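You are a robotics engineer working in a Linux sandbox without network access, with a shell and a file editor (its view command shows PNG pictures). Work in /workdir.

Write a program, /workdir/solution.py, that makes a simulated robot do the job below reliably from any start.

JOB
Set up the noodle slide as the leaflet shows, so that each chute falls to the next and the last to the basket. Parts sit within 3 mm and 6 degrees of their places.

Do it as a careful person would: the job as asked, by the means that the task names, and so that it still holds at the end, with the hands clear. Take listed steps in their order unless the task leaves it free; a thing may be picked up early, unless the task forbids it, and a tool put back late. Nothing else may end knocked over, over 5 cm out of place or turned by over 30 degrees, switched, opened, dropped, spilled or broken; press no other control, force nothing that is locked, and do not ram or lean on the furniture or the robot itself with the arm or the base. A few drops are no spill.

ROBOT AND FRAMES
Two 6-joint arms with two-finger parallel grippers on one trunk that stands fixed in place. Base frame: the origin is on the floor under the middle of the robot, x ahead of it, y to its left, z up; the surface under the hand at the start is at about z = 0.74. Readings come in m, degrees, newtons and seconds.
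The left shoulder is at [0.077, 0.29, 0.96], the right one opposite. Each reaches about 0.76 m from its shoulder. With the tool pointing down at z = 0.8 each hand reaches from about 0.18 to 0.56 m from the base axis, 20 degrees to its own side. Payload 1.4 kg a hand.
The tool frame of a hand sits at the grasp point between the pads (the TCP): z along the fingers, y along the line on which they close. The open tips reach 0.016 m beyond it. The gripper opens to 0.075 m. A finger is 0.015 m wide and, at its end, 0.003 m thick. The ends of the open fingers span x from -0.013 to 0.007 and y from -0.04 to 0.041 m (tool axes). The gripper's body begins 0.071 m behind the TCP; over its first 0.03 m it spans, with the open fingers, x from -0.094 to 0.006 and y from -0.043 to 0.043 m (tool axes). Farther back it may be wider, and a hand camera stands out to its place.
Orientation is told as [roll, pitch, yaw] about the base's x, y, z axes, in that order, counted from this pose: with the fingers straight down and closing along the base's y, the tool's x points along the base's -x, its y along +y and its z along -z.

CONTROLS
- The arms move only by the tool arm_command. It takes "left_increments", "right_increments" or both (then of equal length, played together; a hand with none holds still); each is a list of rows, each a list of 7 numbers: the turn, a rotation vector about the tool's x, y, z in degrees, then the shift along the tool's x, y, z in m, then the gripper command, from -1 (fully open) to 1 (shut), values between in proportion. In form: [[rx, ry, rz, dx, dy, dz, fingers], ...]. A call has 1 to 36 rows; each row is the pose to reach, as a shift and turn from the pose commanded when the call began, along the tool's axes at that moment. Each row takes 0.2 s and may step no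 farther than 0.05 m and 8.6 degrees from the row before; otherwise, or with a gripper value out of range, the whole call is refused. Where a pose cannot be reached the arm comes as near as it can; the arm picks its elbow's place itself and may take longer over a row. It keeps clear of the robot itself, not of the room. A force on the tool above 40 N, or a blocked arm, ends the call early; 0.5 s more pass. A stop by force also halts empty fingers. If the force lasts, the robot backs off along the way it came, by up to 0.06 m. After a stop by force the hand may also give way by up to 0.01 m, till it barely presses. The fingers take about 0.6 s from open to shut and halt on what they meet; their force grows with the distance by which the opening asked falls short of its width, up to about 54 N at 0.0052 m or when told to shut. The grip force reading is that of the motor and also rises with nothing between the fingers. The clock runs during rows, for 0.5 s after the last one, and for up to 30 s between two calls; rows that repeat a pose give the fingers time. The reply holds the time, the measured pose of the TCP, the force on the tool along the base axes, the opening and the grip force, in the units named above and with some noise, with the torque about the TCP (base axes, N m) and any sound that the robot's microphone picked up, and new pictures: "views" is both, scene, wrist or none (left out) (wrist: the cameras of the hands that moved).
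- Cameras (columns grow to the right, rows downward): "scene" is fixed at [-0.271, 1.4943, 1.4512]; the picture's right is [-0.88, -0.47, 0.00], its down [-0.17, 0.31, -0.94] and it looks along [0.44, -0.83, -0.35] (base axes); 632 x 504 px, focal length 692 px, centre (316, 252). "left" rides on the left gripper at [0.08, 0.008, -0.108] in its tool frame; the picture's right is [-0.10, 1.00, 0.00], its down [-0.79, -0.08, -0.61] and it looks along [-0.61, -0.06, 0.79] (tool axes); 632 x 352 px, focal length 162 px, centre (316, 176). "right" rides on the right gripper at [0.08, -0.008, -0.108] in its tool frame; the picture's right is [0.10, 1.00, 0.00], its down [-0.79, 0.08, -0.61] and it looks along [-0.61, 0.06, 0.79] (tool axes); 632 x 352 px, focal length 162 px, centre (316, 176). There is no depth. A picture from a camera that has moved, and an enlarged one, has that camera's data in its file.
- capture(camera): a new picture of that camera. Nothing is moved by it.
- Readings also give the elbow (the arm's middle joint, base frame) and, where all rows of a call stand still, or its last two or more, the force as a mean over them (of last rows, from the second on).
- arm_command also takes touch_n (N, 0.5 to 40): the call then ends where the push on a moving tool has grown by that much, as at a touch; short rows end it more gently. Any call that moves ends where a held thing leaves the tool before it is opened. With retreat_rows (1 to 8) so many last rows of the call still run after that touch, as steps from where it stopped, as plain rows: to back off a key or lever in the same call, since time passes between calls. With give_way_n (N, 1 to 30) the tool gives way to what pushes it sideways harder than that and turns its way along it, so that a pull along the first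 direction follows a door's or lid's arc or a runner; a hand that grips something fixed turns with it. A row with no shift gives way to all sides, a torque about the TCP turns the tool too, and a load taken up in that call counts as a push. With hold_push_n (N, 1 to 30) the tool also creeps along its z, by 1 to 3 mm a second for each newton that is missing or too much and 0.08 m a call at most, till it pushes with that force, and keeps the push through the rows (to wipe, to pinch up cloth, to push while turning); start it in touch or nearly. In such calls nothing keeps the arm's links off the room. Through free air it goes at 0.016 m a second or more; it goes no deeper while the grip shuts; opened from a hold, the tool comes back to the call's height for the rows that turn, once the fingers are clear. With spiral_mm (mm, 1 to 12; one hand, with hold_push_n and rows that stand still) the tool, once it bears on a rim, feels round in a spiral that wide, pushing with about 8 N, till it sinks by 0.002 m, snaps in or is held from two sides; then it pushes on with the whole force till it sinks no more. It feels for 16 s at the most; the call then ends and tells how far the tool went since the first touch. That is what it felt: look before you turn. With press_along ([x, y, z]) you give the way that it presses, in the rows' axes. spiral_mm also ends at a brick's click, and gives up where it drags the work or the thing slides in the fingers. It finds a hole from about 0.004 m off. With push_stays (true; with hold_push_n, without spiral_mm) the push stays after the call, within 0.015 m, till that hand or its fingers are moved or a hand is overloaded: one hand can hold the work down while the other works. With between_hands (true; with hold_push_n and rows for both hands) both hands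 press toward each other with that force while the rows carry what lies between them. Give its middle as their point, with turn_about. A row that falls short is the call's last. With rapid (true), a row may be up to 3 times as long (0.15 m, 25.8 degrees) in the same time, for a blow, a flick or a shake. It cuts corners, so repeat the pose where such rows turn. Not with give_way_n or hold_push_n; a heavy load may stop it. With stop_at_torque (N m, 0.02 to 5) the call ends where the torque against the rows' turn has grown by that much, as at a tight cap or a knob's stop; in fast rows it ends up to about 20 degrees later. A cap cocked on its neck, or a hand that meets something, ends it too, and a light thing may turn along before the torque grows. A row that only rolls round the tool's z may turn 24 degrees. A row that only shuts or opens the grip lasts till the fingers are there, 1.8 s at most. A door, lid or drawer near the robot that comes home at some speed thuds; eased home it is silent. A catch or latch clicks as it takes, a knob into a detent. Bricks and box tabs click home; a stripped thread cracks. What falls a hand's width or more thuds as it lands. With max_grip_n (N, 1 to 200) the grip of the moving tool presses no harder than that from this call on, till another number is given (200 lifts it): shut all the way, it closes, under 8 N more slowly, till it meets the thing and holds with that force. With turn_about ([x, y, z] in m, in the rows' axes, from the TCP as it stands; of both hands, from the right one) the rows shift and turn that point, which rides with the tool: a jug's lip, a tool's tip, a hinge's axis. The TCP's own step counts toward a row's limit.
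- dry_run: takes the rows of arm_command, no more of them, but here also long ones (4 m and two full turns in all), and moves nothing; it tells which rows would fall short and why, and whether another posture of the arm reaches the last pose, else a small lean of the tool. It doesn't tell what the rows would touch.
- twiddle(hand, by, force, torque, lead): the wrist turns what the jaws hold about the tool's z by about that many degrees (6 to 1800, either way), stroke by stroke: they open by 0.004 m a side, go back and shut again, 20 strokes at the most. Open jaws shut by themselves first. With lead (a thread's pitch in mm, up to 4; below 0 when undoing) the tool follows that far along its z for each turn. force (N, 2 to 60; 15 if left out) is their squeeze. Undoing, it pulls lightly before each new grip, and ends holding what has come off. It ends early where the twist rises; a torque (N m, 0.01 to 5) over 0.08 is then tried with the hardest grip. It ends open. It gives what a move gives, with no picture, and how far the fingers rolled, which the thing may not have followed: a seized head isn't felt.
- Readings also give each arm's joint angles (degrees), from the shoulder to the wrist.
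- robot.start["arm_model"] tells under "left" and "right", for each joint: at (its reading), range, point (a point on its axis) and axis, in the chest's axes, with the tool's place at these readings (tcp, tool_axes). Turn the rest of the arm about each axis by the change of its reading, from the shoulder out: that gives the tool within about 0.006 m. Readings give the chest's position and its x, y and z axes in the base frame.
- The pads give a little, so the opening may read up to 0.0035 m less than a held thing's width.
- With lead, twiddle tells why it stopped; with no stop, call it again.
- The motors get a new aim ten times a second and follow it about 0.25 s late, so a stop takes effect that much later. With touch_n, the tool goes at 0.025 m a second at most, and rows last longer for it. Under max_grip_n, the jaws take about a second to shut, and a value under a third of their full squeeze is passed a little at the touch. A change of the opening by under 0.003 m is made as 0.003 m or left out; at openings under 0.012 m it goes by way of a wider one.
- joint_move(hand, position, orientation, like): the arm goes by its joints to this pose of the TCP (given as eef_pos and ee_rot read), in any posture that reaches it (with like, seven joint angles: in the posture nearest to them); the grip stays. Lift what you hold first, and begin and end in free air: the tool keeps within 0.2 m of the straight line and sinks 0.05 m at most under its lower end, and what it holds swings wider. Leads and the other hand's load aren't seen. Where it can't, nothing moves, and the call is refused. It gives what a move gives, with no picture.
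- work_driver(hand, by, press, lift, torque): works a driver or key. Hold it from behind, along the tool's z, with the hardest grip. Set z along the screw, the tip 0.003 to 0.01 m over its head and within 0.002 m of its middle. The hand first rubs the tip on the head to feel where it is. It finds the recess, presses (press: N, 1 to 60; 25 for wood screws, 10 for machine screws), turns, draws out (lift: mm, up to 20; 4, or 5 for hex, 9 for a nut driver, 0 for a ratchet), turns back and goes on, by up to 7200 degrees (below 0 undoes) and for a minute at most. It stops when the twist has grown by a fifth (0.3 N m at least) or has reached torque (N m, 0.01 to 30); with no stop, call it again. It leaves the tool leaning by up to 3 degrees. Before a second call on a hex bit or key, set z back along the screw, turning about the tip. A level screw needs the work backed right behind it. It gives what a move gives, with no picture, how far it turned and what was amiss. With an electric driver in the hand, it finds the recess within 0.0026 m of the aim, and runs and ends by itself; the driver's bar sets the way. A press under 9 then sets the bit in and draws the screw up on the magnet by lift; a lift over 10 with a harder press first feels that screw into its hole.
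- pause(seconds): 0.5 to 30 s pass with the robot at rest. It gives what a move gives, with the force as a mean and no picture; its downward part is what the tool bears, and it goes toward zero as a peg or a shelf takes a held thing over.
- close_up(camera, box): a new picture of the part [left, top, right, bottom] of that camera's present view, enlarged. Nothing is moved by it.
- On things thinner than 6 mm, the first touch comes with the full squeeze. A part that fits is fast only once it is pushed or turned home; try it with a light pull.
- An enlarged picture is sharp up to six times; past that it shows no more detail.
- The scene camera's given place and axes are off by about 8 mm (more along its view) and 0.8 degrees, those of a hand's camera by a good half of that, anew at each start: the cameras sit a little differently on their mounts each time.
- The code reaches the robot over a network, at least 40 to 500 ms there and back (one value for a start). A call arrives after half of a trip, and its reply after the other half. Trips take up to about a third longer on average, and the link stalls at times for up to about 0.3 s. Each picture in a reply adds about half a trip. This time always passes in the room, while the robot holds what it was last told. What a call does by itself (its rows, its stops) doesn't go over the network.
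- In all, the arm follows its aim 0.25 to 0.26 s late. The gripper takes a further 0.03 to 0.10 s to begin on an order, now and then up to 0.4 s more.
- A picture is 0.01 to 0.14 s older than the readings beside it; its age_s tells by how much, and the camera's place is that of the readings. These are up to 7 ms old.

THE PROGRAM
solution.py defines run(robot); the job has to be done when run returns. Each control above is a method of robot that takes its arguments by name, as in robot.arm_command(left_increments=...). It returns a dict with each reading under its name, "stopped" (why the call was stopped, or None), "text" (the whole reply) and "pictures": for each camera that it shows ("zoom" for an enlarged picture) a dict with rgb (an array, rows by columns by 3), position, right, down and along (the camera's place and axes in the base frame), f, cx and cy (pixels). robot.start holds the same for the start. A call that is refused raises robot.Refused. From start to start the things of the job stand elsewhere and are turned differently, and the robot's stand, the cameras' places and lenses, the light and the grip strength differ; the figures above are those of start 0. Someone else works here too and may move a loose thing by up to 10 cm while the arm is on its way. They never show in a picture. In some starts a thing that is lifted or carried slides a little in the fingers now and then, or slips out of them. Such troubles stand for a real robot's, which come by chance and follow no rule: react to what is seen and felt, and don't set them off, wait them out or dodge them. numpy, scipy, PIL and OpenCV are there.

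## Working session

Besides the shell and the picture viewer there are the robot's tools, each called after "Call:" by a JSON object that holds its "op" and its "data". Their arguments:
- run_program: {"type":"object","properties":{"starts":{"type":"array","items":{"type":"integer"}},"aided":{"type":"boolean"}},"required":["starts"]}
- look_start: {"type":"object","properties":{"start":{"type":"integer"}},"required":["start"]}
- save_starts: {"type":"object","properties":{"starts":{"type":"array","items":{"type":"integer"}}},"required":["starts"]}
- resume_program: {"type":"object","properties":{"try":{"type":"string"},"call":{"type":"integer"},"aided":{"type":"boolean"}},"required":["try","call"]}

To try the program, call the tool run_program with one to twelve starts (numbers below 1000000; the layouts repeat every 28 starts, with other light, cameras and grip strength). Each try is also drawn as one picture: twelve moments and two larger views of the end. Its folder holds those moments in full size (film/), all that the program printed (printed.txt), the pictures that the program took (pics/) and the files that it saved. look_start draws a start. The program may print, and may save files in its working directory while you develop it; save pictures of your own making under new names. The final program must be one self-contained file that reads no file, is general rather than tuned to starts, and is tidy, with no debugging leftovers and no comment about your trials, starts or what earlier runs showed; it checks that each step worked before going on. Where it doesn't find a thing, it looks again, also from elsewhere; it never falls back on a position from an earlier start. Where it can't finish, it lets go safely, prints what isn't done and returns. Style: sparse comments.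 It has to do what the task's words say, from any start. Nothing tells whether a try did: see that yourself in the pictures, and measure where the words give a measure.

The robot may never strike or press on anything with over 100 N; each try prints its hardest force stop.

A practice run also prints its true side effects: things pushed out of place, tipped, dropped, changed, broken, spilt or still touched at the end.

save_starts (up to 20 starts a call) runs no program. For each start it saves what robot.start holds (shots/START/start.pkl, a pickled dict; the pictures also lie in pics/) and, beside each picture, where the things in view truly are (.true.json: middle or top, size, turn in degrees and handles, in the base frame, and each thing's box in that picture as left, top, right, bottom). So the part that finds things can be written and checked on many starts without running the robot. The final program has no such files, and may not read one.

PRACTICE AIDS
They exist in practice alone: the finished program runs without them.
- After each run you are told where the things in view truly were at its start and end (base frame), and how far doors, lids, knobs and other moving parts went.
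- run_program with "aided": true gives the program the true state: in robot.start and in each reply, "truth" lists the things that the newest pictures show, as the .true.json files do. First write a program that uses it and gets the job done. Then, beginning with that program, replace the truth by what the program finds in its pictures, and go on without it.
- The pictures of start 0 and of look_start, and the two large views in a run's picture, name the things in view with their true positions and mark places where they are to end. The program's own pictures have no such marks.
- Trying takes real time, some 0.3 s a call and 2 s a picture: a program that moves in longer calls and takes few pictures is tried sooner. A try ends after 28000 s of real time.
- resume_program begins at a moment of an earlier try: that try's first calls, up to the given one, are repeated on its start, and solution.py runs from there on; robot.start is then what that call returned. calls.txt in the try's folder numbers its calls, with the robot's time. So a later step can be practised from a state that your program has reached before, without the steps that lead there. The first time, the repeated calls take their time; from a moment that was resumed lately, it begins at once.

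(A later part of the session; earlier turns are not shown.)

Call:
{"op": "run_program", "data": {"starts": [56,57,59,60,61,65,67,69], "aided": true}}

```text
start 56: the program ran to its end; ended at 1494 s after 812 calls; force stops 0; side effects: none; picture: runs/032_start56/film.png
truly, at the start (base frame, m): noodle slide base middle [0.499, 0.03, 0.757], turned -91.0 degrees; post piece middle [0.439, -0.18, 0.776], turned -90.0 degrees; bamboo chute middle [0.458, 0.307, 0.77], turned -92.0 degrees; post piece middle [0.577, -0.424, 0.776], turned -47.0 degrees; post piece middle [0.439, -0.24, 0.776], turned -90.0 degrees; bamboo chute middle [0.532, 0.304, 0.77], turned -92.0 degrees; post piece middle [0.503, -0.171, 0.776], turned 114.0 degrees; post piece middle [0.439, -0.3, 0.776], turned -90.0 degrees; post piece middle [0.514, -0.267, 0.776], turned -131.0 degrees; bamboo chute middle [0.689, 0.356, 0.765], turned -10.0 degrees; dipping cup middle [0.445, -0.37, 0.77], turned -90.0 degrees; dipping cup middle [0.507, -0.432, 0.77], turned -90.0 degrees; noodle basket middle [0.554, 0.471, 0.764], turned -92.0 degrees; spring onion dish middle [0.469, 0.474, 0.757], turned -92.0 degrees; water pump middle [0.583, -0.19, 0.77], turned -90.0 degrees; riser pipe middle [0.592, -0.375, 0.848], turned -90.0 degrees
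truly, at the end (base frame, m): noodle slide base middle [0.5, 0.03, 0.757], turned -91.0 degrees; post piece middle [0.431, 0.066, 0.793], turned -92.0 degrees; bamboo chute middle [0.431, 0.067, 0.837], turned -92.0 degrees; post piece middle [0.585, 0.028, 0.893], turned -1.0 degrees; post piece middle [0.527, 0.124, 0.843], turned -91.0 degrees; bamboo chute middle [0.528, 0.124, 0.887], turned 179.0 degrees; post piece middle [0.585, 0.028, 0.843], turned 89.0 degrees; post piece middle [0.527, 0.124, 0.793], turned -91.0 degrees; post piece middle [0.584, 0.028, 0.793], turned -91.0 degrees; bamboo chute middle [0.585, 0.027, 0.937], turned 89.0 degrees; dipping cup middle [0.506, -0.012, 0.779], turned -64.0 degrees; dipping cup middle [0.505, -0.082, 0.779], turned -41.0 degrees; noodle basket middle [0.428, -0.06, 0.765], turned 88.0 degrees; spring onion dish middle [0.508, 0.058, 0.766], turned -152.0 degrees; water pump middle [0.581, -0.093, 0.771], turned -91.0 degrees; riser pipe middle [0.581, -0.092, 0.886], turned -1.0 degrees

start 57: the program ran to its end; ended at 1764 s after 868 calls; force stops 0; side effects: none; picture: runs/032_start57/film.png
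truly, at the start (base frame, m): noodle slide base middle [0.484, 0.135, 0.757], turned 169.0 degrees; post piece middle [0.439, -0.08, 0.776], turned -90.0 degrees; bamboo chute middle [0.457, 0.403, 0.77], turned -91.0 degrees; post piece middle [0.584, -0.351, 0.776], turned -109.0 degrees; post piece middle [0.439, -0.14, 0.776], turned -90.0 degrees; bamboo chute middle [0.531, 0.402, 0.77], turned -91.0 degrees; post piece middle [0.493, -0.067, 0.776], turned -65.0 degrees; post piece middle [0.439, -0.2, 0.776], turned -90.0 degrees; post piece middle [0.515, -0.238, 0.776], turned -122.0 degrees; bamboo chute middle [0.605, 0.401, 0.77], turned -91.0 degrees; dipping cup middle [0.445, -0.27, 0.77], turned -90.0 degrees; dipping cup middle [0.507, -0.332, 0.77], turned -90.0 degrees; noodle basket middle [0.548, 0.57, 0.764], turned -91.0 degrees; spring onion dish middle [0.463, 0.571, 0.757], turned -91.0 degrees; water pump middle [0.583, -0.09, 0.77], turned -90.0 degrees; riser pipe middle [0.592, -0.275, 0.848], turned -90.0 degrees
truly, at the end (base frame, m): noodle slide base middle [0.484, 0.135, 0.757], turned 169.0 degrees; post piece middle [0.533, 0.197, 0.793], turned -12.0 degrees; bamboo chute middle [0.573, 0.091, 0.887], turned 78.0 degrees; post piece middle [0.468, 0.052, 0.893], turned -100.0 degrees; post piece middle [0.573, 0.091, 0.793], turned -101.0 degrees; bamboo chute middle [0.533, 0.196, 0.837], turned 168.0 degrees; post piece middle [0.468, 0.052, 0.843], turned -100.0 degrees; post piece middle [0.573, 0.091, 0.843], turned -12.0 degrees; post piece middle [0.468, 0.052, 0.793], turned -11.0 degrees; bamboo chute middle [0.467, 0.052, 0.937], turned -10.0 degrees; dipping cup middle [0.441, 0.137, 0.779], turned -39.0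 degrees; dipping cup middle [0.375, 0.149, 0.779], turned -62.0 degrees; noodle basket middle [0.411, 0.221, 0.765], turned 169.0 degrees; spring onion dish middle [0.511, 0.122, 0.766], turned -122.0 degrees; water pump middle [0.351, 0.076, 0.771], turned -11.0 degrees; riser pipe middle [0.351, 0.076, 0.886], turned -12.0 degrees

start 59: the program ran to its end; ended at 2057 s after 961 calls; force stops 0; side effects: none; picture: runs/032_start59/film.png
truly, at the start (base frame, m): noodle slide base middle [0.515, -0.022, 0.757], turned -87.0 degrees; post piece middle [0.439, -0.23, 0.776], turned -90.0 degrees; bamboo chute middle [0.468, 0.251, 0.77], turned -89.0 degrees; post piece middle [0.494, -0.275, 0.776], turned -19.0 degrees; post piece middle [0.439, -0.29, 0.776], turned -90.0 degrees; bamboo chute middle [0.542, 0.253, 0.77], turned -89.0 degrees; post piece middle [0.523, -0.408, 0.776], turned -141.0 degrees; post piece middle [0.439, -0.35, 0.776], turned -90.0 degrees; post piece middle [0.515, -0.228, 0.776], turned 83.0 degrees; bamboo chute middle [0.616, 0.255, 0.77], turned -89.0 degrees; dipping cup middle [0.445, -0.42, 0.77], turned -90.0 degrees; dipping cup middle [0.522, -0.47, 0.77], turned -178.0 degrees; noodle basket middle [0.553, 0.421, 0.764], turned -89.0 degrees; spring onion dish middle [0.468, 0.419, 0.757], turned -89.0 degrees; water pump middle [0.583, -0.24, 0.77], turned -90.0 degrees; riser pipe middle [0.592, -0.425, 0.848], turned -90.0 degrees
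truly, at the end (base frame, m): noodle slide base middle [0.516, -0.022, 0.757], turned -87.0 degrees; post piece middle [0.444, 0.009, 0.793], turned -87.0 degrees; bamboo chute middle [0.443, 0.01, 0.837], turned -87.0 degrees; post piece middle [0.601, -0.017, 0.843], turned 4.0 degrees; post piece middle [0.601, -0.017, 0.793], turned 3.0 degrees; bamboo chute middle [0.536, 0.074, 0.887], turned -177.0 degrees; post piece middle [0.535, 0.074, 0.793], turned -177.0 degrees; post piece middle [0.535, 0.074, 0.843], turned -87.0 degrees; post piece middle [0.601, -0.017, 0.893], turned 4.0 degrees; bamboo chute middle [0.601, -0.017, 0.937], turned 94.0 degrees; dipping cup middle [0.527, -0.063, 0.779], turned -58.0 degrees; dipping cup middle [0.531, -0.132, 0.779], turned -121.0 degrees; noodle basket middle [0.453, -0.117, 0.765], turned 93.0 degrees; spring onion dish middle [0.523, 0.006, 0.766], turned -138.0 degrees; water pump middle [0.608, -0.137, 0.771], turned -87.0 degrees; riser pipe middle [0.608, -0.136, 0.886], turned 2.0 degrees

start 60: the program ran to its end; ended at 1667 s after 823 calls; force stops 0; side effects: none; picture: runs/032_start60/film.png
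truly, at the start (base frame, m): noodle slide base middle [0.5, 0.029, 0.757], turned -94.0 degrees; post piece middle [0.439, -0.18, 0.776], turned -90.0 degrees; bamboo chute middle [0.443, 0.306, 0.77], turned -90.0 degrees; post piece middle [0.528, -0.175, 0.776], turned -114.0 degrees; post piece middle [0.439, -0.24, 0.776], turned -90.0 degrees; bamboo chute middle [0.517, 0.306, 0.77], turned -90.0 degrees; post piece middle [0.495, -0.278, 0.776], turned 93.0 degrees; post piece middle [0.439, -0.3, 0.776], turned -90.0 degrees; post piece middle [0.648, -0.336, 0.771], turned 5.0 degrees; bamboo chute middle [0.649, 0.41, 0.765], turned -45.0 degrees; dipping cup middle [0.445, -0.37, 0.77], turned -90.0 degrees; dipping cup middle [0.533, -0.365, 0.77], turned 169.0 degrees; noodle basket middle [0.532, 0.473, 0.764], turned -90.0 degrees; spring onion dish middle [0.447, 0.473, 0.757], turned -90.0 degrees; water pump middle [0.559, -0.256, 0.77], turned 78.0 degrees; riser pipe middle [0.592, -0.375, 0.848], turned -90.0 degrees
truly, at the end (base frame, m): noodle slide base middle [0.5, 0.029, 0.757], turned -94.0 degrees; post piece middle [0.433, 0.069, 0.793], turned -94.0 degrees; bamboo chute middle [0.433, 0.069, 0.837], turned -94.0 degrees; post piece middle [0.585, 0.024, 0.843], turned -93.0 degrees; post piece middle [0.531, 0.122, 0.793], turned -2.0 degrees; bamboo chute middle [0.532, 0.122, 0.887], turned 178.0 degrees; post piece middle [0.532, 0.122, 0.843], turned 178.0 degrees; post piece middle [0.585, 0.024, 0.793], turned -93.0 degrees; post piece middle [0.586, 0.024, 0.893], turned 88.0 degrees; bamboo chute middle [0.586, 0.024, 0.937], turned 88.0 degrees; dipping cup middle [0.506, -0.013, 0.779], turned -69.0 degrees;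 dipping cup middle [0.503, -0.083, 0.779], turned -108.0 degrees; noodle basket middle [0.425, -0.057, 0.765], turned 86.0 degrees; spring onion dish middle [0.51, 0.056, 0.766], turned -151.0 degrees; water pump middle [0.578, -0.096, 0.771], turned 87.0 degrees; riser pipe middle [0.578, -0.096, 0.886], turned -3.0 degrees

start 61: the program ran to its end; ended at 1584 s after 804 calls; force stops 0; side effects: none; picture: runs/032_start61/film.png
truly, at the start (base frame, m): noodle slide base middle [0.494, 0.039, 0.757], turned -90.0 degrees; post piece middle [0.439, -0.18, 0.776], turned -90.0 degrees; bamboo chute middle [0.443, 0.306, 0.77], turned -90.0 degrees; post piece middle [0.529, -0.19, 0.776], turned -177.0 degrees; post piece middle [0.439, -0.24, 0.776], turned -90.0 degrees; bamboo chute middle [0.517, 0.306, 0.77], turned -90.0 degrees; post piece middle [0.493, -0.246, 0.776], turned -169.0 degrees; post piece middle [0.439, -0.3, 0.776], turned -90.0 degrees; post piece middle [0.503, -0.3, 0.776], turned -90.0 degrees; bamboo chute middle [0.596, 0.377, 0.77], turned 91.0 degrees; dipping cup middle [0.445, -0.37, 0.77], turned -90.0 degrees; dipping cup middle [0.507, -0.432, 0.77], turned -90.0 degrees; noodle basket middle [0.532, 0.473, 0.764], turned -90.0 degrees; spring onion dish middle [0.447, 0.473, 0.757], turned -90.0 degrees; water pump middle [0.594, -0.208, 0.77], turned -76.0 degrees; riser pipe middle [0.592, -0.375, 0.848], turned -90.0 degrees
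truly, at the end (base frame, m): noodle slide base middle [0.495, 0.039, 0.757], turned -90.0 degrees; post piece middle [0.519, 0.134, 0.793], turned 0.0 degrees; bamboo chute middle [0.52, 0.134, 0.887], turned -180.0 degrees; post piece middle [0.58, 0.04, 0.893], turned -180.0 degrees; post piece middle [0.425, 0.075, 0.793], turned -90.0 degrees; bamboo chute middle [0.425, 0.075, 0.837], turned -90.0 degrees; post piece middle [0.58, 0.04, 0.843], turned -180.0 degrees; post piece middle [0.58, 0.04, 0.793], turned -90.0 degrees; post piece middle [0.519, 0.134, 0.843], turned -90.0 degrees; bamboo chute middle [0.58, 0.04, 0.937], turned 91.0 degrees; dipping cup middle [0.502, -0.003, 0.779], turned -73.0 degrees; dipping cup middle [0.503, -0.072, 0.779], turned -58.0 degrees; noodle basket middle [0.426, -0.052, 0.765], turned 90.0 degrees; spring onion dish middle [0.501, 0.068, 0.766], turned -20.0 degrees; water pump middle [0.581, -0.08, 0.771], turned -90.0 degrees; riser pipe middle [0.581, -0.08, 0.886], turned 0.0 degrees

start 65: the program ran to its end; ended at 1744 s after 778 calls; force stops 0; side effects: none; picture: runs/032_start65/film.png
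truly, at the start (base frame, m): noodle slide base middle [0.512, 0.074, 0.757], turned -91.0 degrees; post piece middle [0.439, -0.13, 0.776], turned -90.0 degrees; bamboo chute middle [0.443, 0.356, 0.77], turned -90.0 degrees; post piece middle [0.493, -0.115, 0.776], turned 153.0 degrees; post piece middle [0.439, -0.19, 0.776], turned -90.0 degrees; bamboo chute middle [0.517, 0.356, 0.77], turned -90.0 degrees; post piece middle [0.503, -0.19, 0.776], turned -90.0 degrees; post piece middle [0.439, -0.25, 0.776], turned -90.0 degrees; post piece middle [0.503, -0.25, 0.776], turned -90.0 degrees; bamboo chute middle [0.613, 0.375, 0.77], turned 103.0 degrees; dipping cup middle [0.445, -0.32, 0.77], turned -90.0 degrees; dipping cup middle [0.519, -0.324, 0.77], turned 71.0 degrees; noodle basket middle [0.532, 0.523, 0.764], turned -90.0 degrees; spring onion dish middle [0.447, 0.523, 0.757], turned -90.0 degrees; water pump middle [0.583, -0.14, 0.77], turned -90.0 degrees; riser pipe middle [0.592, -0.325, 0.848], turned -90.0 degrees
truly, at the end (base frame, m): noodle slide base middle [0.513, 0.074, 0.757], turned -91.0 degrees; post piece middle [0.54, 0.168, 0.793], turned -1.0 degrees; bamboo chute middle [0.54, 0.168, 0.887], turned 180.0 degrees; post piece middle [0.54, 0.168, 0.843], turned 180.0 degrees; post piece middle [0.598, 0.072, 0.793], turned -91.0 degrees; bamboo chute middle [0.444, 0.111, 0.837], turned -92.0 degrees; post piece middle [0.598, 0.072, 0.843], turned -1.0 degrees; post piece middle [0.444, 0.111, 0.793], turned -2.0 degrees; post piece middle [0.598, 0.072, 0.893], turned -91.0 degrees; bamboo chute middle [0.598, 0.071, 0.937], turned 89.0 degrees; dipping cup middle [0.521, 0.032, 0.779], turned -56.0 degrees; dipping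 cup middle [0.518, -0.037, 0.779], turned 112.0 degrees; noodle basket middle [0.439, -0.015, 0.765], turned 89.0 degrees; spring onion dish middle [0.521, 0.102, 0.766], turned -9.0 degrees; water pump middle [0.595, -0.048, 0.771], turned -91.0 degrees; riser pipe middle [0.595, -0.047, 0.886], turned -1.0 degrees

start 67: the program ran to its end; ended at 2054 s after 839 calls; force stops 0; side effects: none; picture: runs/032_start67/film.png
truly, at the start (base frame, m): noodle slide base middle [0.498, 0.027, 0.757], turned -90.0 degrees; post piece middle [0.436, -0.181, 0.776], turned -90.0 degrees; bamboo chute middle [0.443, 0.306, 0.77], turned -90.0 degrees; post piece middle [0.584, -0.301, 0.776], turned -64.0 degrees; post piece middle [0.436, -0.241, 0.776], turned -90.0 degrees; bamboo chute middle [0.517, 0.306, 0.77], turned -90.0 degrees; post piece middle [0.511, -0.264, 0.776], turned 127.0 degrees; post piece middle [0.437, -0.301, 0.776], turned -90.0 degrees; post piece middle [0.514, -0.336, 0.776], turned -56.0 degrees; bamboo chute middle [0.591, 0.306, 0.77], turned -90.0 degrees; dipping cup middle [0.443, -0.371, 0.77], turned -90.0 degrees; dipping cup middle [0.506, -0.432, 0.77], turned -90.0 degrees; noodle basket middle [0.532, 0.473, 0.764], turned -90.0 degrees; spring onion dish middle [0.447, 0.473, 0.757], turned -90.0 degrees; water pump middle [0.58, -0.19, 0.77], turned -90.0 degrees; riser pipe middle [0.59, -0.375, 0.848], turned -90.0 degrees
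truly, at the end (base frame, m): noodle slide base middle [0.499, 0.027, 0.757], turned -90.0 degrees; post piece middle [0.429, 0.062, 0.793], turned -90.0 degrees; bamboo chute middle [0.525, 0.122, 0.887], turned 180.0 degrees; post piece middle [0.584, 0.026, 0.893], turned -1.0 degrees; post piece middle [0.525, 0.121, 0.843], turned -90.0 degrees; bamboo chute middle [0.429, 0.063, 0.837], turned -89.0 degrees; post piece middle [0.584, 0.027, 0.793], turned 180.0 degrees; post piece middle [0.584, 0.027, 0.843], turned -91.0 degrees; post piece middle [0.524, 0.122, 0.793], turned -90.0 degrees; bamboo chute middle [0.585, 0.026, 0.937], turned 89.0 degrees; dipping cup middle [0.507, -0.016, 0.779], turned -65.0 degrees; dipping cup middle [0.508, -0.086, 0.779], turned -47.0 degrees; noodle basket middle [0.429, -0.064, 0.765], turned 90.0 degrees; spring onion dish middle [0.506, 0.054, 0.766], turned -149.0 degrees; water pump middle [0.584, -0.094, 0.771], turned -90.0 degrees; riser pipe middle [0.584, -0.093, 0.886], turned 0.0 degrees

start 69: the program ran to its end; ended at 2152 s after 1026 calls; force stops 0; side effects: none; picture: runs/032_start69/film.png
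truly, at the start (base frame, m): noodle slide base middle [0.505, -0.014, 0.757], turned -90.0 degrees; post piece middle [0.439, -0.23, 0.776], turned -90.0 degrees; bamboo chute middle [0.443, 0.256, 0.77], turned -90.0 degrees; post piece middle [0.582, -0.487, 0.776], turned -49.0 degrees; post piece middle [0.439, -0.29, 0.776], turned -90.0 degrees; bamboo chute middle [0.517, 0.256, 0.77], turned -90.0 degrees; post piece middle [0.491, -0.36, 0.776], turned 37.0 degrees; post piece middle [0.439, -0.35, 0.776], turned -90.0 degrees; post piece middle [0.542, -0.384, 0.776], turned 142.0 degrees; bamboo chute middle [0.684, 0.348, 0.758], turned -58.0 degrees; dipping cup middle [0.445, -0.42, 0.77], turned -90.0 degrees; dipping cup middle [0.507, -0.482, 0.77], turned -90.0 degrees; noodle basket middle [0.532, 0.423, 0.764], turned -90.0 degrees; spring onion dish middle [0.447, 0.423, 0.757], turned -90.0 degrees; water pump middle [0.523, -0.232, 0.77], turned 13.0 degrees; riser pipe middle [0.592, -0.425, 0.848], turned -90.0 degrees
truly, at the end (base frame, m): noodle slide base middle [0.506, -0.014, 0.757], turned -90.0 degrees; post piece middle [0.591, -0.013, 0.793], turned 0.0 degrees; bamboo chute middle [0.435, 0.022, 0.837], turned -88.0 degrees; post piece middle [0.59, -0.013, 0.893], turned -2.0 degrees; post piece middle [0.435, 0.021, 0.793], turned -90.0 degrees; bamboo chute middle [0.531, 0.082, 0.887], turned -179.0 degrees; post piece middle [0.53, 0.082, 0.843], turned 91.0 degrees; post piece middle [0.53, 0.082, 0.793], turned -89.0 degrees; post piece middle [0.59, -0.013, 0.843], turned 180.0 degrees; bamboo chute middle [0.59, -0.013, 0.937], turned 88.0 degrees; dipping cup middle [0.514, -0.124, 0.779], turned -39.0 degrees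; dipping cup middle [0.514, -0.055, 0.779], turned -84.0 degrees; noodle basket middle [0.437, -0.106, 0.765], turned 90.0 degrees; spring onion dish middle [0.514, 0.014, 0.766], turned -149.0 degrees; water pump middle [0.592, -0.133, 0.771], turned 90.0 degrees; riser pipe middle [0.592, -0.132, 0.886], turned 1.0 degrees
```

```bash
cd /workdir && ./sm 032; for s in 56 57 59 60 61 65 67 69; do echo "== $s"; W=130 N=12 ./lg 032:$s 0 9999 'let go|riser leans|seated\? spout'; done
```

```text
== 56 [812 p350 1109s] 
== 57 [868 p371 1363s] 149 dish has been moved ;
== 59 [961 p397 1496s] 209 cup is not in the fingers ;241 no cup within reach ;
== 60 [823 p350 1172s] 
== 61 [804 p346 1101s] 
== 65 [778 p354 1180s] 144 cup is not seen clearly ;
== 67 [839 p354 1375s] 
== 69 [1026 p426 1642s] 695 post does not go in ;818 spout has been moved ;894 spout is not seen clearly ;
== 56
788 let go 0.94 0.76 [0.7 -0.5 0.1 1.2 3.6 -0.3] ERR(1 0 1 y1 t0/1)
793 seated? spout [-0.2 0.3 0.6 0.7 3. 1.9] 0.95 620 
793 riser leans [-0. -0. -0.1 -0.2 -0.6 -1.]
812 seated? spout [-0.2 0.2 0.6 0.1 3. 1.6] 0.85 97 
812 riser leans [0.1 0.4 0.7 -0.3 -0.5 -1.5]
== 57
830 let go 0.73 0.62 [3.3 1.2 -0.1 0.3 4.2 -1.1] ERR(-1 -1 1 y-0 t0/1)
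844 let go 0.7 0.59 [2.3 0.5 -0.2 -0.4 3.7 -1.9] ERR(-0 -1 1 y1 t0/0)
849 seated? spout [-0.2 -0.2 -0. -0.1 2.8 1.2] 0.99 664 
849 riser leans [0. 0. 0. 0.1 -0.9 -0.9]
868 seated? spout [-0.1 -0.1 -0.2 0.2 2.8 0.5] 0.79 529 
868 riser leans [0.2 -0. 0.7 0.1 -1. -1.3]
== 59
921 let go 0.93 0.76 [2.7 1.2 0.3 -0.7 4. 1.4] ERR(0 -2 0 y-2 t0/1)
936 let go 0.84 0.69 [1.7 0.5 0.3 -1. 3.9 0.8] ERR(0 -1 0 y-1 t0/1)
941 seated? spout [-0.1 -0.3 0.7 0.6 3.1 3.8] 0.96 654 
941 riser leans [-0. 0. -0.1 0.7 -0.6 -1.4]
961 seated? spout [-0.1 -0.2 -0.1 1.3 2.7 2.1] 0.97 77 
961 riser leans [0. 0.5 0.6 -0.4 -1.1 -2.2]
== 60
799 let go 0.74 0.63 [1.2 0.4 -0.6 -0.3 2.7 -0.5] ERR(-1 -0 1 y1 t0/0)
804 seated? spout [-0.2 0.2 -0.3 -0. 3. -2.8] 0.96 643 
804 riser leans [0. 0. 0. 0.1 -0.3 0.9]
823 seated? spout [-0.2 0.2 -0.5 -0. 3. -1.8] 0.88 65 
823 riser leans [0. 0.1 0.7 -0.4 -0.4 1.8]
== 61
780 let go 0.71 0.58 [0.8 -0.6 -0. 1.3 3.1 0.7] ERR(-0 -0 0 y-1 t0/0)
785 seated? spout [-0.2 -0.1 0. 0. 3.1 0.2] 0.91 649 
785 riser leans [0. 0. -0. -0.2 -0.2 0.]
804 seated? spout [-0.3 -0.3 -0.2 -0.2 2.8 0.] 0.81 73 
804 riser leans [0.1 0.1 0.7 -0.3 -0.3 -0.5]
== 65
754 let go 0.74 0.62 [0.6 -0.5 0.2 0. 3.5 -0.5] ERR(1 1 0 y1 t0/0)
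759 seated? spout [-0.2 -0. 0.8 -0.4 3.4 -0.1] 0.86 611 
759 riser leans [-0. -0. -0.1 -0.2 0. -0.]
778 seated? spout [-0.2 0.1 -0.1 -0.3 2.7 0.1] 0.87 71 
778 riser leans [0.2 0.2 0.6 -0.4 -0.4 0.2]
== 67
800 let go 0.73 0.63 [10.1 0.4 0.3 0.8 5.8 0.] ERR(0 -5 1 y-0 t0/3)
815 let go 0.76 0.64 [1.7 -0.2 0.6 -0.1 3.6 0.] ERR(0 -1 1 y-0 t0/0)
820 seated? spout [-0.2 -0.2 0.5 -1. 3. 0.8] 0.94 666 
820 riser leans [0. 0. 0. -0.1 -0.6 -0.4]
839 seated? spout [-0.2 -0.2 0.2 -1.1 3. 0.6] 0.92 75 
839 riser leans [-0.1 0.5 0.7 -0.4 -0.3 -0.7]
== 69
984 let go 0.77 0.64 [3.4 0.1 0.2 -0.5 4. -1.3] ERR(-1 -3 1 y1 t0/1)
1002 let go 0.72 0.61 [2.1 0.2 0.5 0.4 3.8 -0.8] ERR(-1 -2 1 y-0 t0/1)
1007 seated? spout [-0.3 -0. 0.4 -0.6 3.2 -0.2] 0.66 662 
1007 riser leans [0. 0. -0. -0.1 -0.8 -0.4]
1026 seated? spout [-0.3 -0.2 0.3 -0.8 3.2 -0.] 0.85 74 
1026 riser leans [0.2 0. 0.8 -0.2 -1.2 -0.2]
```

View /workdir/runs/032_start69/film.png

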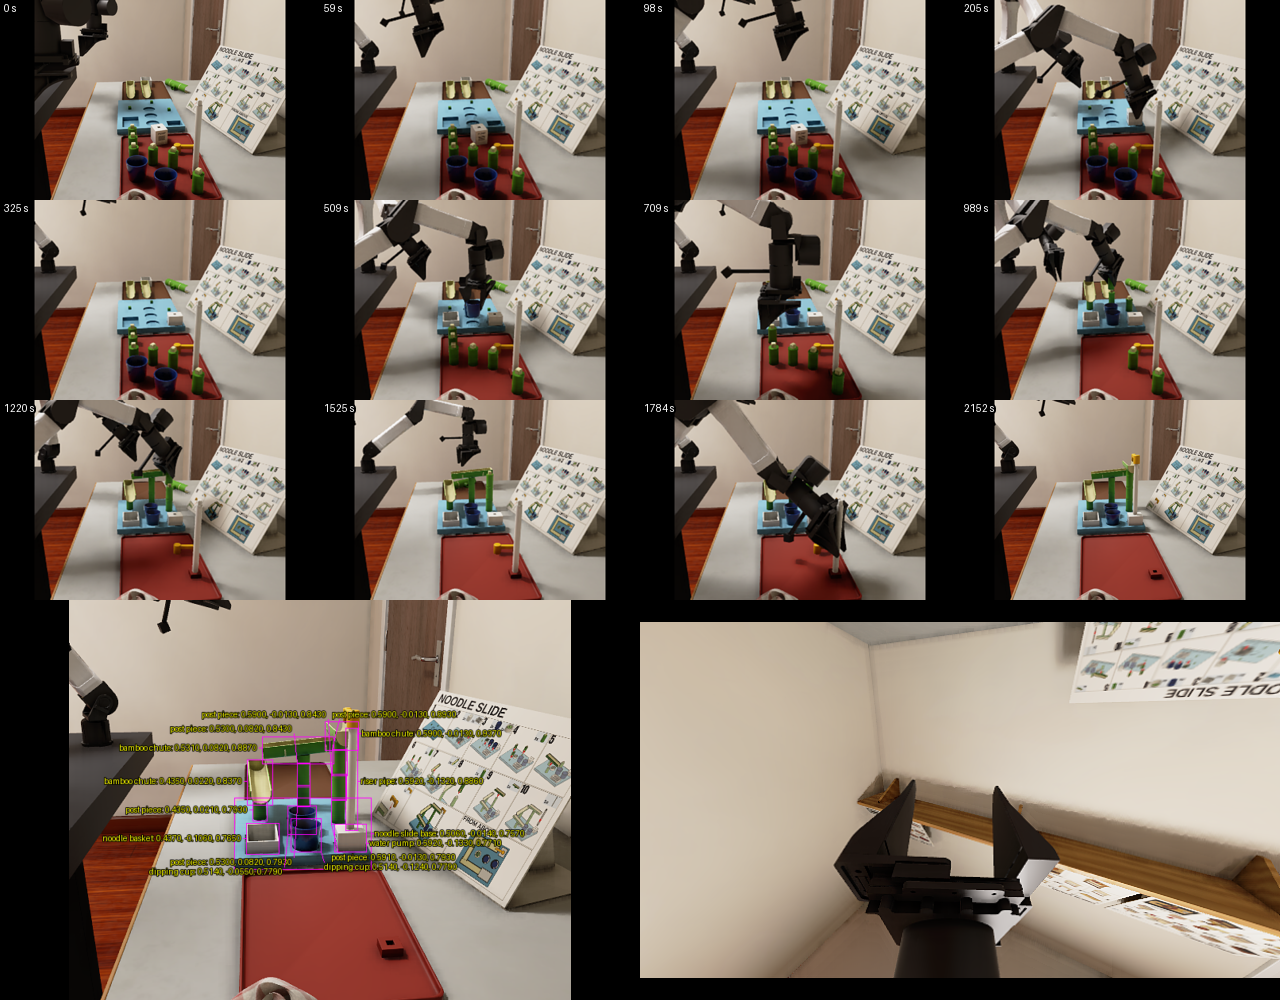

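```bash
cd /workdir && N=40 W=170 ./lg 032:59 195 262 'PICK|aim|SETB|close|inspect|width|reach|find cup|near|gripped'; echo; N=70 W=130 ./lg 032:69 600 730 'PICK|SETB|BLOCK|pressed|put|measured|in hand|lookouts|seated'
```

```text
197 aim 3 cup right 0.02 (522 -460 745 y-8 t1) lean 15.26 53.0 False
200 inspect 0.98 177 [-1.4 -3.2 0.8 -0.1 -0.1 -1.5] (520 -463 746 y-10 t1) ERR(-5 -2 0 y2 t0/0)
201 near post 0.97 72
201 near post 0.0 1
201 near spout 0.94 71
201 near riser 0.91 77
201 PICK 3 cup right 0.02 (520 -463 746 y-10 t1) lean 15.58 53.0 False
203 close 0.94 242 [-0.8 2.9 -0.1 0.1 0.4 0.5] (520 -460 746 y-9 t1) ERR(-6 1 0 y2 t1/0)
205 reach [0.4 0.3 -2.4 0.4 -0.1 0.2] [-2.8 0.5 1.3 0.3 0.6 0.1]
206 reach [2.3 -0. -3.4 0.2 -0.6 0.1] [-4. 0.9 -2.4 0.4 0.9 0.4]
207 reach [5.1 -0.7 -1.7 -0.1 -1.2 -0.2] [1.8 -1.2 -0.1 0.1 -0.1 0.3]
208 width 0.0 53.0
209 SETBACK the cup is not in the fingers 
241 find cup 0.81(600 -463 745 y25 t1)*
241 SETBACK no cup within reach 

601 seated? middle chute [-0. -0.2 0. 0.1 -0.1 -0.8] 0.86 1079 ERR(1 -0 1 y-1 t0/0)
606 PICK 12 post right 0.77 (574 -492 745 y42 t1) lean 44.95 26.0 False
613 put post slot 0.01
614 lookouts 220 [1. 1.] (np.float64(4.5), np.float64(1.0), np.float64(1.4), array([-266., 154., 88.]))
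620 in hand [0.71 0.66 0.66] 3 0.97 [0.4 -0. -0.6 0.1 -0.2 0.1]
620 measured 0.97/313 0.95/403 0.82/66 0.98/297 [0.2 0.1 0.1 0.2 0.2 1.1] ERR(0 -2 0 y0 t1/1)
625 in hand [0.72 0.67 0.67] 3 0.99 [-0. -0. 0.3 0.1 -0. 0.2]
625 measured 0.99/261 0.94/342 0.67/6 0.99/91 [0.1 0.1 0.1 0.2 0.2 0.9] ERR(0 -2 -0 y1 t0/1)
628 in hand [0.72 0.66 0.66] 3 0.96 [-0.2 -0. 0.3 -0. 0. 0.]
628 pressed [1.7 2. 13.3 0.5 -0.9 0.3] 13.37
628 BLOCKED [0.65 0.4] [0. 0.]
633 in hand [0.72 0.67 0.66] 3 0.99 [-0. 0. 0.1 0.2 -0.7 0.2]
633 measured 0.99/272 0.98/308 0.86/7 0.99/92 [0.1 0.1 0.1 0.2 0.2 1.] ERR(1 -1 -0 y2 t0/0)
640 in hand [0.72 0.66 0.66] 3 0.95 [-0.2 -0.1 0.5 -0.3 0.1 -0.2]
640 pressed [2.3 2.1 11.8 0.6 -1. 0.5] 11.91
640 BLOCKED [-0.43 -0.38] [0. 0.]
645 in hand [0.71 0.67 0.67] 3 0.99 [0.2 -0.1 -0. 0. -1.2 0.]
645 measured 0.99/263 0.96/342 0.83/6 0.99/96 [0.1 0.1 0.1 0.2 0.2 1.1] ERR(1 -1 1 y2 t0/0)
658 in hand [0.72 0.66 0.66] 3 0.99 [-0.2 -0. 0.3 -0.1 0.2 -0.2]
658 pressed [4.4 2.6 11.9 0.7 -1.4 0.1] 12.01
658 BLOCKED [-0.82 0.82] [0. 0.]
663 in hand [0.72 0.67 0.67] 3 0.99 [0.1 -0. -0. 0.1 -1.1 -0.]
663 measured 0.98/259 0.97/345 0.80/5 0.99/92 [0.1 0.1 0.1 0.2 0.2 1.1] ERR(1 -1 0 y2 t0/0)
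670 in hand [0.7 0.64 0.65] 3 0.98 [-0.1 -0. 0.2 -0.2 0.1 -0.3]
670 pressed [4.4 2.6 12.1 0.8 -1.3 -0.2] 12.25
670 BLOCKED [1.02 -1.29] [0. 0.]
675 in hand [0.72 0.67 0.67] 3 0.99 [0.1 -0. -0.1 0. -1.2 0.]
675 measured 0.98/272 0.98/313 0.86/7 0.99/96 [0.1 0.1 0.1 0.2 0.2 1.1] ERR(1 -1 -0 y2 t1/1)
683 in hand [0.73 0.66 0.67] 3 0.99 [-0.2 -0. 0.4 -0.2 0.2 -0.2]
683 pressed [2.6 2.2 11.5 0.6 -1. 0.1] 11.63
683 BLOCKED [-2.34 -1.87] [0. 0.]
688 in hand [0.74 0.68 0.68] 3 0.99 [0.1 -0.1 -0.1 -0.1 -0.7 -0.1]
688 measured 0.99/262 0.97/339 0.83/6 0.99/98 [0.1 0.1 0.1 0.2 0.2 1.] ERR(1 -1 0 y3 t0/0)
694 in hand [0.72 0.67 0.67] 3 0.98 [-0.2 -0. 0.4 -0.3 0.2 -0.4]
694 pressed [5.1 3.1 12.4 0.9 -1.6 0.2] 12.57
694 BLOCKED [0.71 1.52] [0. 0.]
695 SETBACK the post does not go in 
696 put post slot 0.01
698 lookouts 220 [1. 1.] (np.float64(4.5), np.float64(1.0), np.float64(1.4), array([-266., 154., 88.]))
704 in hand [0.7 0.65 0.65] 3 0.98 [0.2 -0. -0.1 0.1 -0.4 -0.1]
704 measured 0.98/320 0.97/416 0.87/76 0.98/310 [0.1 0.1 0.1 0.2 0.2 1.1] ERR(0 -1 0 y3 t1/1)
710 in hand [0.7 0.65 0.65] 3 0.98 [-0. -0. 0.2 -0.1 -0.1 0.]
710 measured 0.99/266 0.97/342 0.75/4 0.99/92 [0.1 0.1 0.1 0.2 0.2 0.9] ERR(1 -1 1 y3 t0/0)
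724 in hand [0.72 0.66 0.66] 3 0.99 [-0.3 -0. 0.5 -0.4 0.1 -0.3]
724 pressed [0.6 0.9 0.3 0.2 -0.4 0.] 0.39
727 in hand [0.73 0.68 0.69] 3 0.96 [-0.2 -0.1 0.3 -0.3 -0.2 -0.2]
727 measured 0.94/298 0.99/214 0.00/1 0.99/86 [0.1 0.1 0.1 0.2 0.2 2.] ERR(-0 -2 0 y2 t0/1)
727 pressed [0.2 0.1 0. 0.1 -0.4 -0.4] 0.04
```

```bash
cd /workdir && N=14 W=170 ./lg 032:59 241 300 'PICK|aim|SETB|close|inspect|width|find cup|gripped'; echo; N=75 W=130 ./lg 032:69 620 726 'rehearse|creep|step|BLOCK'
```

```text
241 find cup 0.81(600 -463 745 y25 t1)*
241 SETBACK no cup within reach 
272 find cup 0.81(600 -462 745 y-4 t1)*
272 aim 3 cup right 6.48 (600 -462 745 y-4 t1) lean 15.87 53.0 False
274 inspect 0.96 181 [-1.1 0.7 -0.5 -0.6 1.2 1.5] (599 -462 744 y-3 t0) ERR(-4 -0 -1 y6 t0/0)
274 PICK 3 cup right 6.05 (599 -462 744 y-3 t1) lean 14.44 53.0 False
276 close 0.99 129 [-1.7 0.5 0.4 -0.2 0.3 -0.2] (597 -461 745 y-3 t1) ERR(-5 1 -1 y5 t1/0)
279 width 50.5 53.0
280 gripped 0.93 [0.6 -0.4 1.5 -0.1 -0.8 -0.] [0.2 0.2 0.3 0.3 0.3 1.4]

621 rehearse 22.0 [-2.1 -3.3 19.4 -0.5 0.7 -0.6] False [4.5 2.1 0.1]
622 rehearse 16.5 [-0.6 -0. 18.5 0. 0.2 -0.1] True [2.7 -0.2 1.]
626 creep 13.5 [0.6 0.4 12.4 0.1 -0.3 0.2] [6.3 3.6 0.9]
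627 step 10.5 [2.3 1.4 12.4 0.5 -0.9 0.3] [5.7 2.8 1.3]
628 BLOCKED [0.65 0.4] [0. 0.]
630 rehearse 16.5 [-0.5 0.2 16.2 0.2 -0.1 0.3] True [4.7 2.9 0.5]
634 rehearse 16.5 [-0.7 -0.7 16. -0. 0.1 -0.1] False [2.5 1.4 -1.]
635 rehearse 16.5 [-0.1 0.7 17.7 0.1 -0.1 0.] True [3.3 2.5 0.2]
636 creep 13.5 [-0.1 0.4 15.3 0.2 -0. 0.4] [3.1 1.7 0.6]
637 creep 10.5 [0.2 -0. 14.5 0.2 -0.1 0.4] [1.7 0.9 1.4]
638 creep 7.5 [0.1 0.1 11.1 0.3 -0.2 0.4] [1. 0.8 1.1]
639 step 4.5 [2.8 1.7 11.3 0.6 -1. 0.4] [1. -0.3 2.7]
640 BLOCKED [-0.43 -0.38] [0. 0.]
642 rehearse 16.5 [0.2 -0. 18.9 0.3 -0.2 0.5] True [-0.2 -0.3 0.8]
646 rehearse 16.5 [-0.6 -0.9 15.2 -0. -0. 0.6] False [5.1 2.4 0.2]
647 rehearse 16.5 [0. -0.2 18.8 0. -0.1 0.6] True [2.8 0.5 0.2]
648 creep 13.5 [0.3 0.2 17.7 0.2 -0.2 0.7] [0.9 -0.5 2.]
649 creep 10.5 [1.1 0.3 15.3 0.2 -0.3 0.7] [0.2 -0.5 1.2]
650 rehearse 16.5 [-0. 1.2 18.6 0.2 -0.2 0.7] False [1.4 0. 0.9]
651 rehearse 16.5 [0. 1.3 18.3 0.2 -0.2 0.7] False [1.3 0.6 0.6]
652 rehearse 16.5 [0.7 1. 18.2 0.2 -0.2 0.1] False [-0.2 -0.9 0.8]
653 rehearse 16.5 [0.3 0.1 16.7 0.1 -0. 0.] True [0.8 0.4 1.8]
654 creep 13.5 [0.2 -0.2 14.5 0.1 -0.1 0.] [1.4 -0.1 1.1]
655 step 10.5 [0.3 -0.2 11.8 0.1 -0.1 0.] [0.6 -0.6 1.4]
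656 step 7.5 [1.9 0.8 11.3 0.4 -0.7 0.] [0.6 0.7 2.4]
657 step 4.5 [4.7 2.1 11.4 0.7 -1.3 0.] [-1.6 -0.3 2.8]
658 BLOCKED [-0.82 0.82] [0. 0.]
660 rehearse 16.5 [0.6 0.7 18.4 0.2 -0.2 -0.2] False [0.2 0. 1.1]
664 rehearse 16.5 [0.4 -3.6 13. -0. 0.4 -0.6] False [2.5 1.7 0.6]
665 rehearse 16.5 [-0.4 -0.3 17.8 0. 0.2 -0.3] True [1.6 0.8 2.1]
666 creep 13.5 [0.1 -0. 16. 0. 0.1 -0.3] [-1.5 -0.3 1.]
667 creep 10.5 [0. 0.2 13.3 0.1 0. -0.3] [-0.4 -0.5 0.8]
668 step 7.5 [1.5 0.5 11.3 0.3 -0.3 -0.3] [-1. -0.3 1.3]
669 step 4.5 [5.2 2.1 11.4 0.8 -1.2 -0.3] [0.9 1.2 3.7]
670 BLOCKED [1.02 -1.29] [0. 0.]
672 rehearse 16.5 [0.1 -0.6 15.8 -0.1 0.4 -0.2] True [1.1 0.6 0.4]
676 rehearse 16.5 [-1.5 0.1 14.5 -0. 0.2 0.1] False [4.4 1.4 0.1]
677 rehearse 16.5 [-0.4 0.6 17.3 0.1 0.1 0.] False [2.2 2. 0.8]
678 rehearse 16.5 [-0.3 -0.2 16.2 0.1 0.1 0.] True [2. 1.2 0.3]
679 creep 13.5 [-0.8 -0.4 13.3 0. 0.1 0.] [-3.3 -2.2 0.3]
680 step 10.5 [0.2 -0.1 12.5 0.2 -0.1 0.] [1.4 0.7 0.8]
681 step 7.5 [1.3 0.9 11.1 0.4 -0.6 0.1] [-0.1 -0.7 1.6]
682 step 4.5 [3.3 1.4 11. 0.6 -1. 0.] [0.1 -0.7 2.6]
683 BLOCKED [-2.34 -1.87] [0. 0.]
685 rehearse 16.5 [-0.3 -0.2 19.2 0.2 -0.2 0.1] True [-2.2 -1.8 0.3]
689 rehearse 16.5 [-0.2 -0. 16.8 0.1 -0.1 0.1] True [0.2 -0.3 0.8]
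690 creep 13.5 [-0.1 -0.1 14.6 0.1 -0.1 0.1] [1.1 0.8 1.]
691 creep 10.5 [-0.3 0. 12. 0.1 -0.2 0.1] [0.2 -0.4 1.]
692 step 7.5 [2.3 1.3 11.5 0.5 -0.8 0.1] [-3.4 -2.8 2.6]
693 step 4.5 [5.3 2.4 11.6 0.9 -1.6 0.] [0.5 0.1 4.6]
694 BLOCKED [0.71 1.52] [0. 0.]
705 rehearse 22.0 [-4. -1.7 18.8 -0.4 0.9 -0.] False [6.1 4.2 0.]
706 rehearse 16.5 [1.1 0.5 18.5 0.3 -0.3 -0.1] False [2.3 1.3 1.4]
707 rehearse 16.5 [0.5 0.2 18.9 0.2 -0.1 -0.1] True [1.2 0.4 1.9]
711 rehearse 16.5 [0.3 -1.4 14.6 -0. 0.2 -0.1] False [4.1 1.8 0.7]
712 rehearse 16.5 [-0. -0.6 15. -0. 0.1 -0.1] True [4. 2.3 0.8]
713 creep 13.5 [-0.2 -1.3 12.3 -0. 0.2 -0.1] [-4.4 -1.3 -1.2]
714 rehearse 16.5 [0.3 -0.8 15.9 -0. 0.1 -0.1] False [-0.7 0.4 -0.2]
715 rehearse 16.5 [0.9 -0.6 17. 0. -0. -0.1] False [2. 1.9 0.7]
716 rehearse 16.5 [-0.4 -0.7 15.6 -0. 0.1 -0.1] True [3.8 2.8 0.8]
717 creep 13.5 [-0.1 -0.5 14.1 0. -0. -0.] [3.3 1.1 0.7]
718 step 10.5 [0. -0.1 11.4 0. -0. -0.] [1.6 1.8 1.6]
719 step 7.5 [0.3 -0.2 10. 0.1 -0.2 -0.1] [1.6 -0.1 0.9]
720 step 4.5 [0. 0.2 7.3 0.1 -0.2 -0.1] [1. -0.1 0.8]
721 step 1.5 [0.6 0. 4.2 0.1 -0.2 -0.1] [-0.3 -0.4 1.5]
722 step -1.5 [-0.2 0. 0.6 0.1 -0.1 -0.1] [-3. -1.5 0.4]
723 step -4.5 [1.2 0.2 -0.5 0.2 -0.3 -0.1] [-0.1 -0.5 2.4]
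```

```bash
cd /workdir/tmp && cat pc.py; cat pl.py; grep -c BLOCKED ../runs/032_*/log.txt
```

```text
from pl import *
rng=np.random.default_rng(int(sys.argv[3]) if len(sys.argv)>3 else 1)
for name in sys.argv[1].split(','):
  kind={k.name:k for k in STOCK}[name]
  for ri in range(len(kind.rests)):
    out=[]
    for trial in range(int(sys.argv[2])):
        s=int(rng.integers(14)); things,base,arms=world(s,rng); slots=leaflet_steps()
        ks=[i for i,sl in enumerate(slots) if sl.kind is kind]; n=ks[rng.integers(len(ks))]
        for sl in slots[:n]:
            ps=[p for p in things if p.kind is sl.kind and not getattr(p,'done',0)]
            if ps: ps[0].T=base.T@sl.home; ps[0].done=1
        ps=[p for p in things if p.kind is kind and not getattr(p,'done',0)]
        if not ps: continue
        part=ps[0]; sol=[b for t in things if t is not part for b in t.solids()]; p0=part.T[:3,3].copy()
        while True:
            p=p0+rng.uniform(0,1)*(base.T[:3,3]-p0)+rng.normal(size=3)*0.05; p[2]=level_at(p,things)
            part.T=upright(p,rng.uniform(0,7))@kind.rests[ri]
            if clearance(apply(part.T,kind.skin)[None]+0.002*EZ,0,sol)[0]>0 and p[0]>0.27: break
        t0=time.time(); txt='%d(%.0f,%.0f,%.0f)'%(s,*(1000*p[:2]),1000*(p[2]-TABLE))
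        for hop in range(5):
            cost,step=plan(arms,things,[part],base.T@slots[n].home)
            if step is None: txt+='FAIL'; break
            txt+='w%.0f'%(1000*kind.widths[step[2]])
            if step[3] is None: break
            part.T=step[3]; txt+='>'
        out.append(txt+':%.0fs'%(time.time()-t0))
    print(name,ri,*out,flush=True)
from util import *
G=load('kin','shape','colour','fit','parts','arm','seek','plan'); globals().update(G); G['say']=print
import time
NAMES={'post piece':POST,'dipping cup':CUP,'spring onion dish':DISH,'water pump':PUMP,'noodle basket':BASKET,'bamboo chute':CHUTE,'riser pipe':RISER,'noodle slide base':BASE}
class R: pass
def world(s,rng):
    tr={}
    for c in ['scene','left','right']:
        for t in json.load(open(f'/workdir/shots/{s}/pics/000_{c}.true.json'))['things']: tr[(t['name'],tuple(t['centre']))]=t
    things=[]
    for t in tr.values():
        k=NAMES.get(t['name'])
        if not k: continue
        rest=k.rests[1] if k is CHUTE and t['centre'][2]<0.76 else k.rests[0]
        T=upright((0,0,0),rad(t['yaw']))@rest; T=moved(T,np.array(t['centre'])-apply(T,k.shape.middle))
        if k is BASE: T[2,3]=0.74
        things.append(Part(k,T))
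    base=[t for t in things if t.kind is BASE][0]
    ri=[t for t in things if t.kind is RISER]
    if ri:
        ri=ri[0]; tray=Part(FIXTURES[0],upright((*apply(ri.T,(-0.064,-0.076,0))[:2],0.74),yaw_of(ri.T)+np.pi/2)); things.append(tray)
        while True:
            sp=Part(SPOUT,upright(apply(tray.T,(rng.uniform(0,0.1),rng.uniform(-0.08,0.1),0.005)),rng.uniform(0,7)))
            if clearance(apply(sp.T,SPOUT.skin)[None]+0.012*EZ,0,[b for t in things for b in t.solids()])[0]>0.008: break
        things.append(sp)
    far=apply(base.T,CORNERS*(0.15,0.118,0))[:,0].max()
    things.append(Part(FIXTURES[2],upright((far+0.04,base.T[1,3]-0.04,0.74))))
    r=R(); r.start=pickle.load(open(f'/workdir/shots/{s}/start.pkl','rb')); B=Belief()
    return things,base,[Arm(r,sd,B) for sd in ('left','right')]
def lean_of(T): return deg(np.arccos(-T[2,2]))
if __name__=='__main__':
  for s in map(int,sys.argv[1:]):
    things,base,arms=world(s,np.random.default_rng(s)); out=[]; t0=time.time()
    for slot in leaflet_steps():
        parts=[p for p in things if p.kind is slot.kind and not getattr(p,'done',0)]; txt=slot.kind.name[:2]+':'
        if not parts: out.append(txt+'-'); continue
        for hop in range(4):
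            cost,step=plan(arms,things,parts,base.T@slot.home)
            if step is None: txt+='FAIL'; part=parts[0]; break
            part,arm,g,stop=step; txt+='%s%.0f[w%.0f]/%.0f'%(arm.side[0].upper(),cost,1000*part.kind.widths[g],lean_of((base.T@slot.home if stop is None else stop)@part.kind.grasps[g]))
            if stop is None: break
            part.T=stop; txt+='>'; parts=[part]
        part.T=base.T@slot.home; part.done=True; out.append(txt)
    print(s,'%.0fs'%(time.time()-t0),*out,flush=True)
../runs/032_start56/log.txt:2
../runs/032_start57/log.txt:3
../runs/032_start59/log.txt:3
../runs/032_start60/log.txt:1
../runs/032_start61/log.txt:2
../runs/032_start65/log.txt:0
../runs/032_start67/log.txt:1
../runs/032_start69/log.txt:10
```

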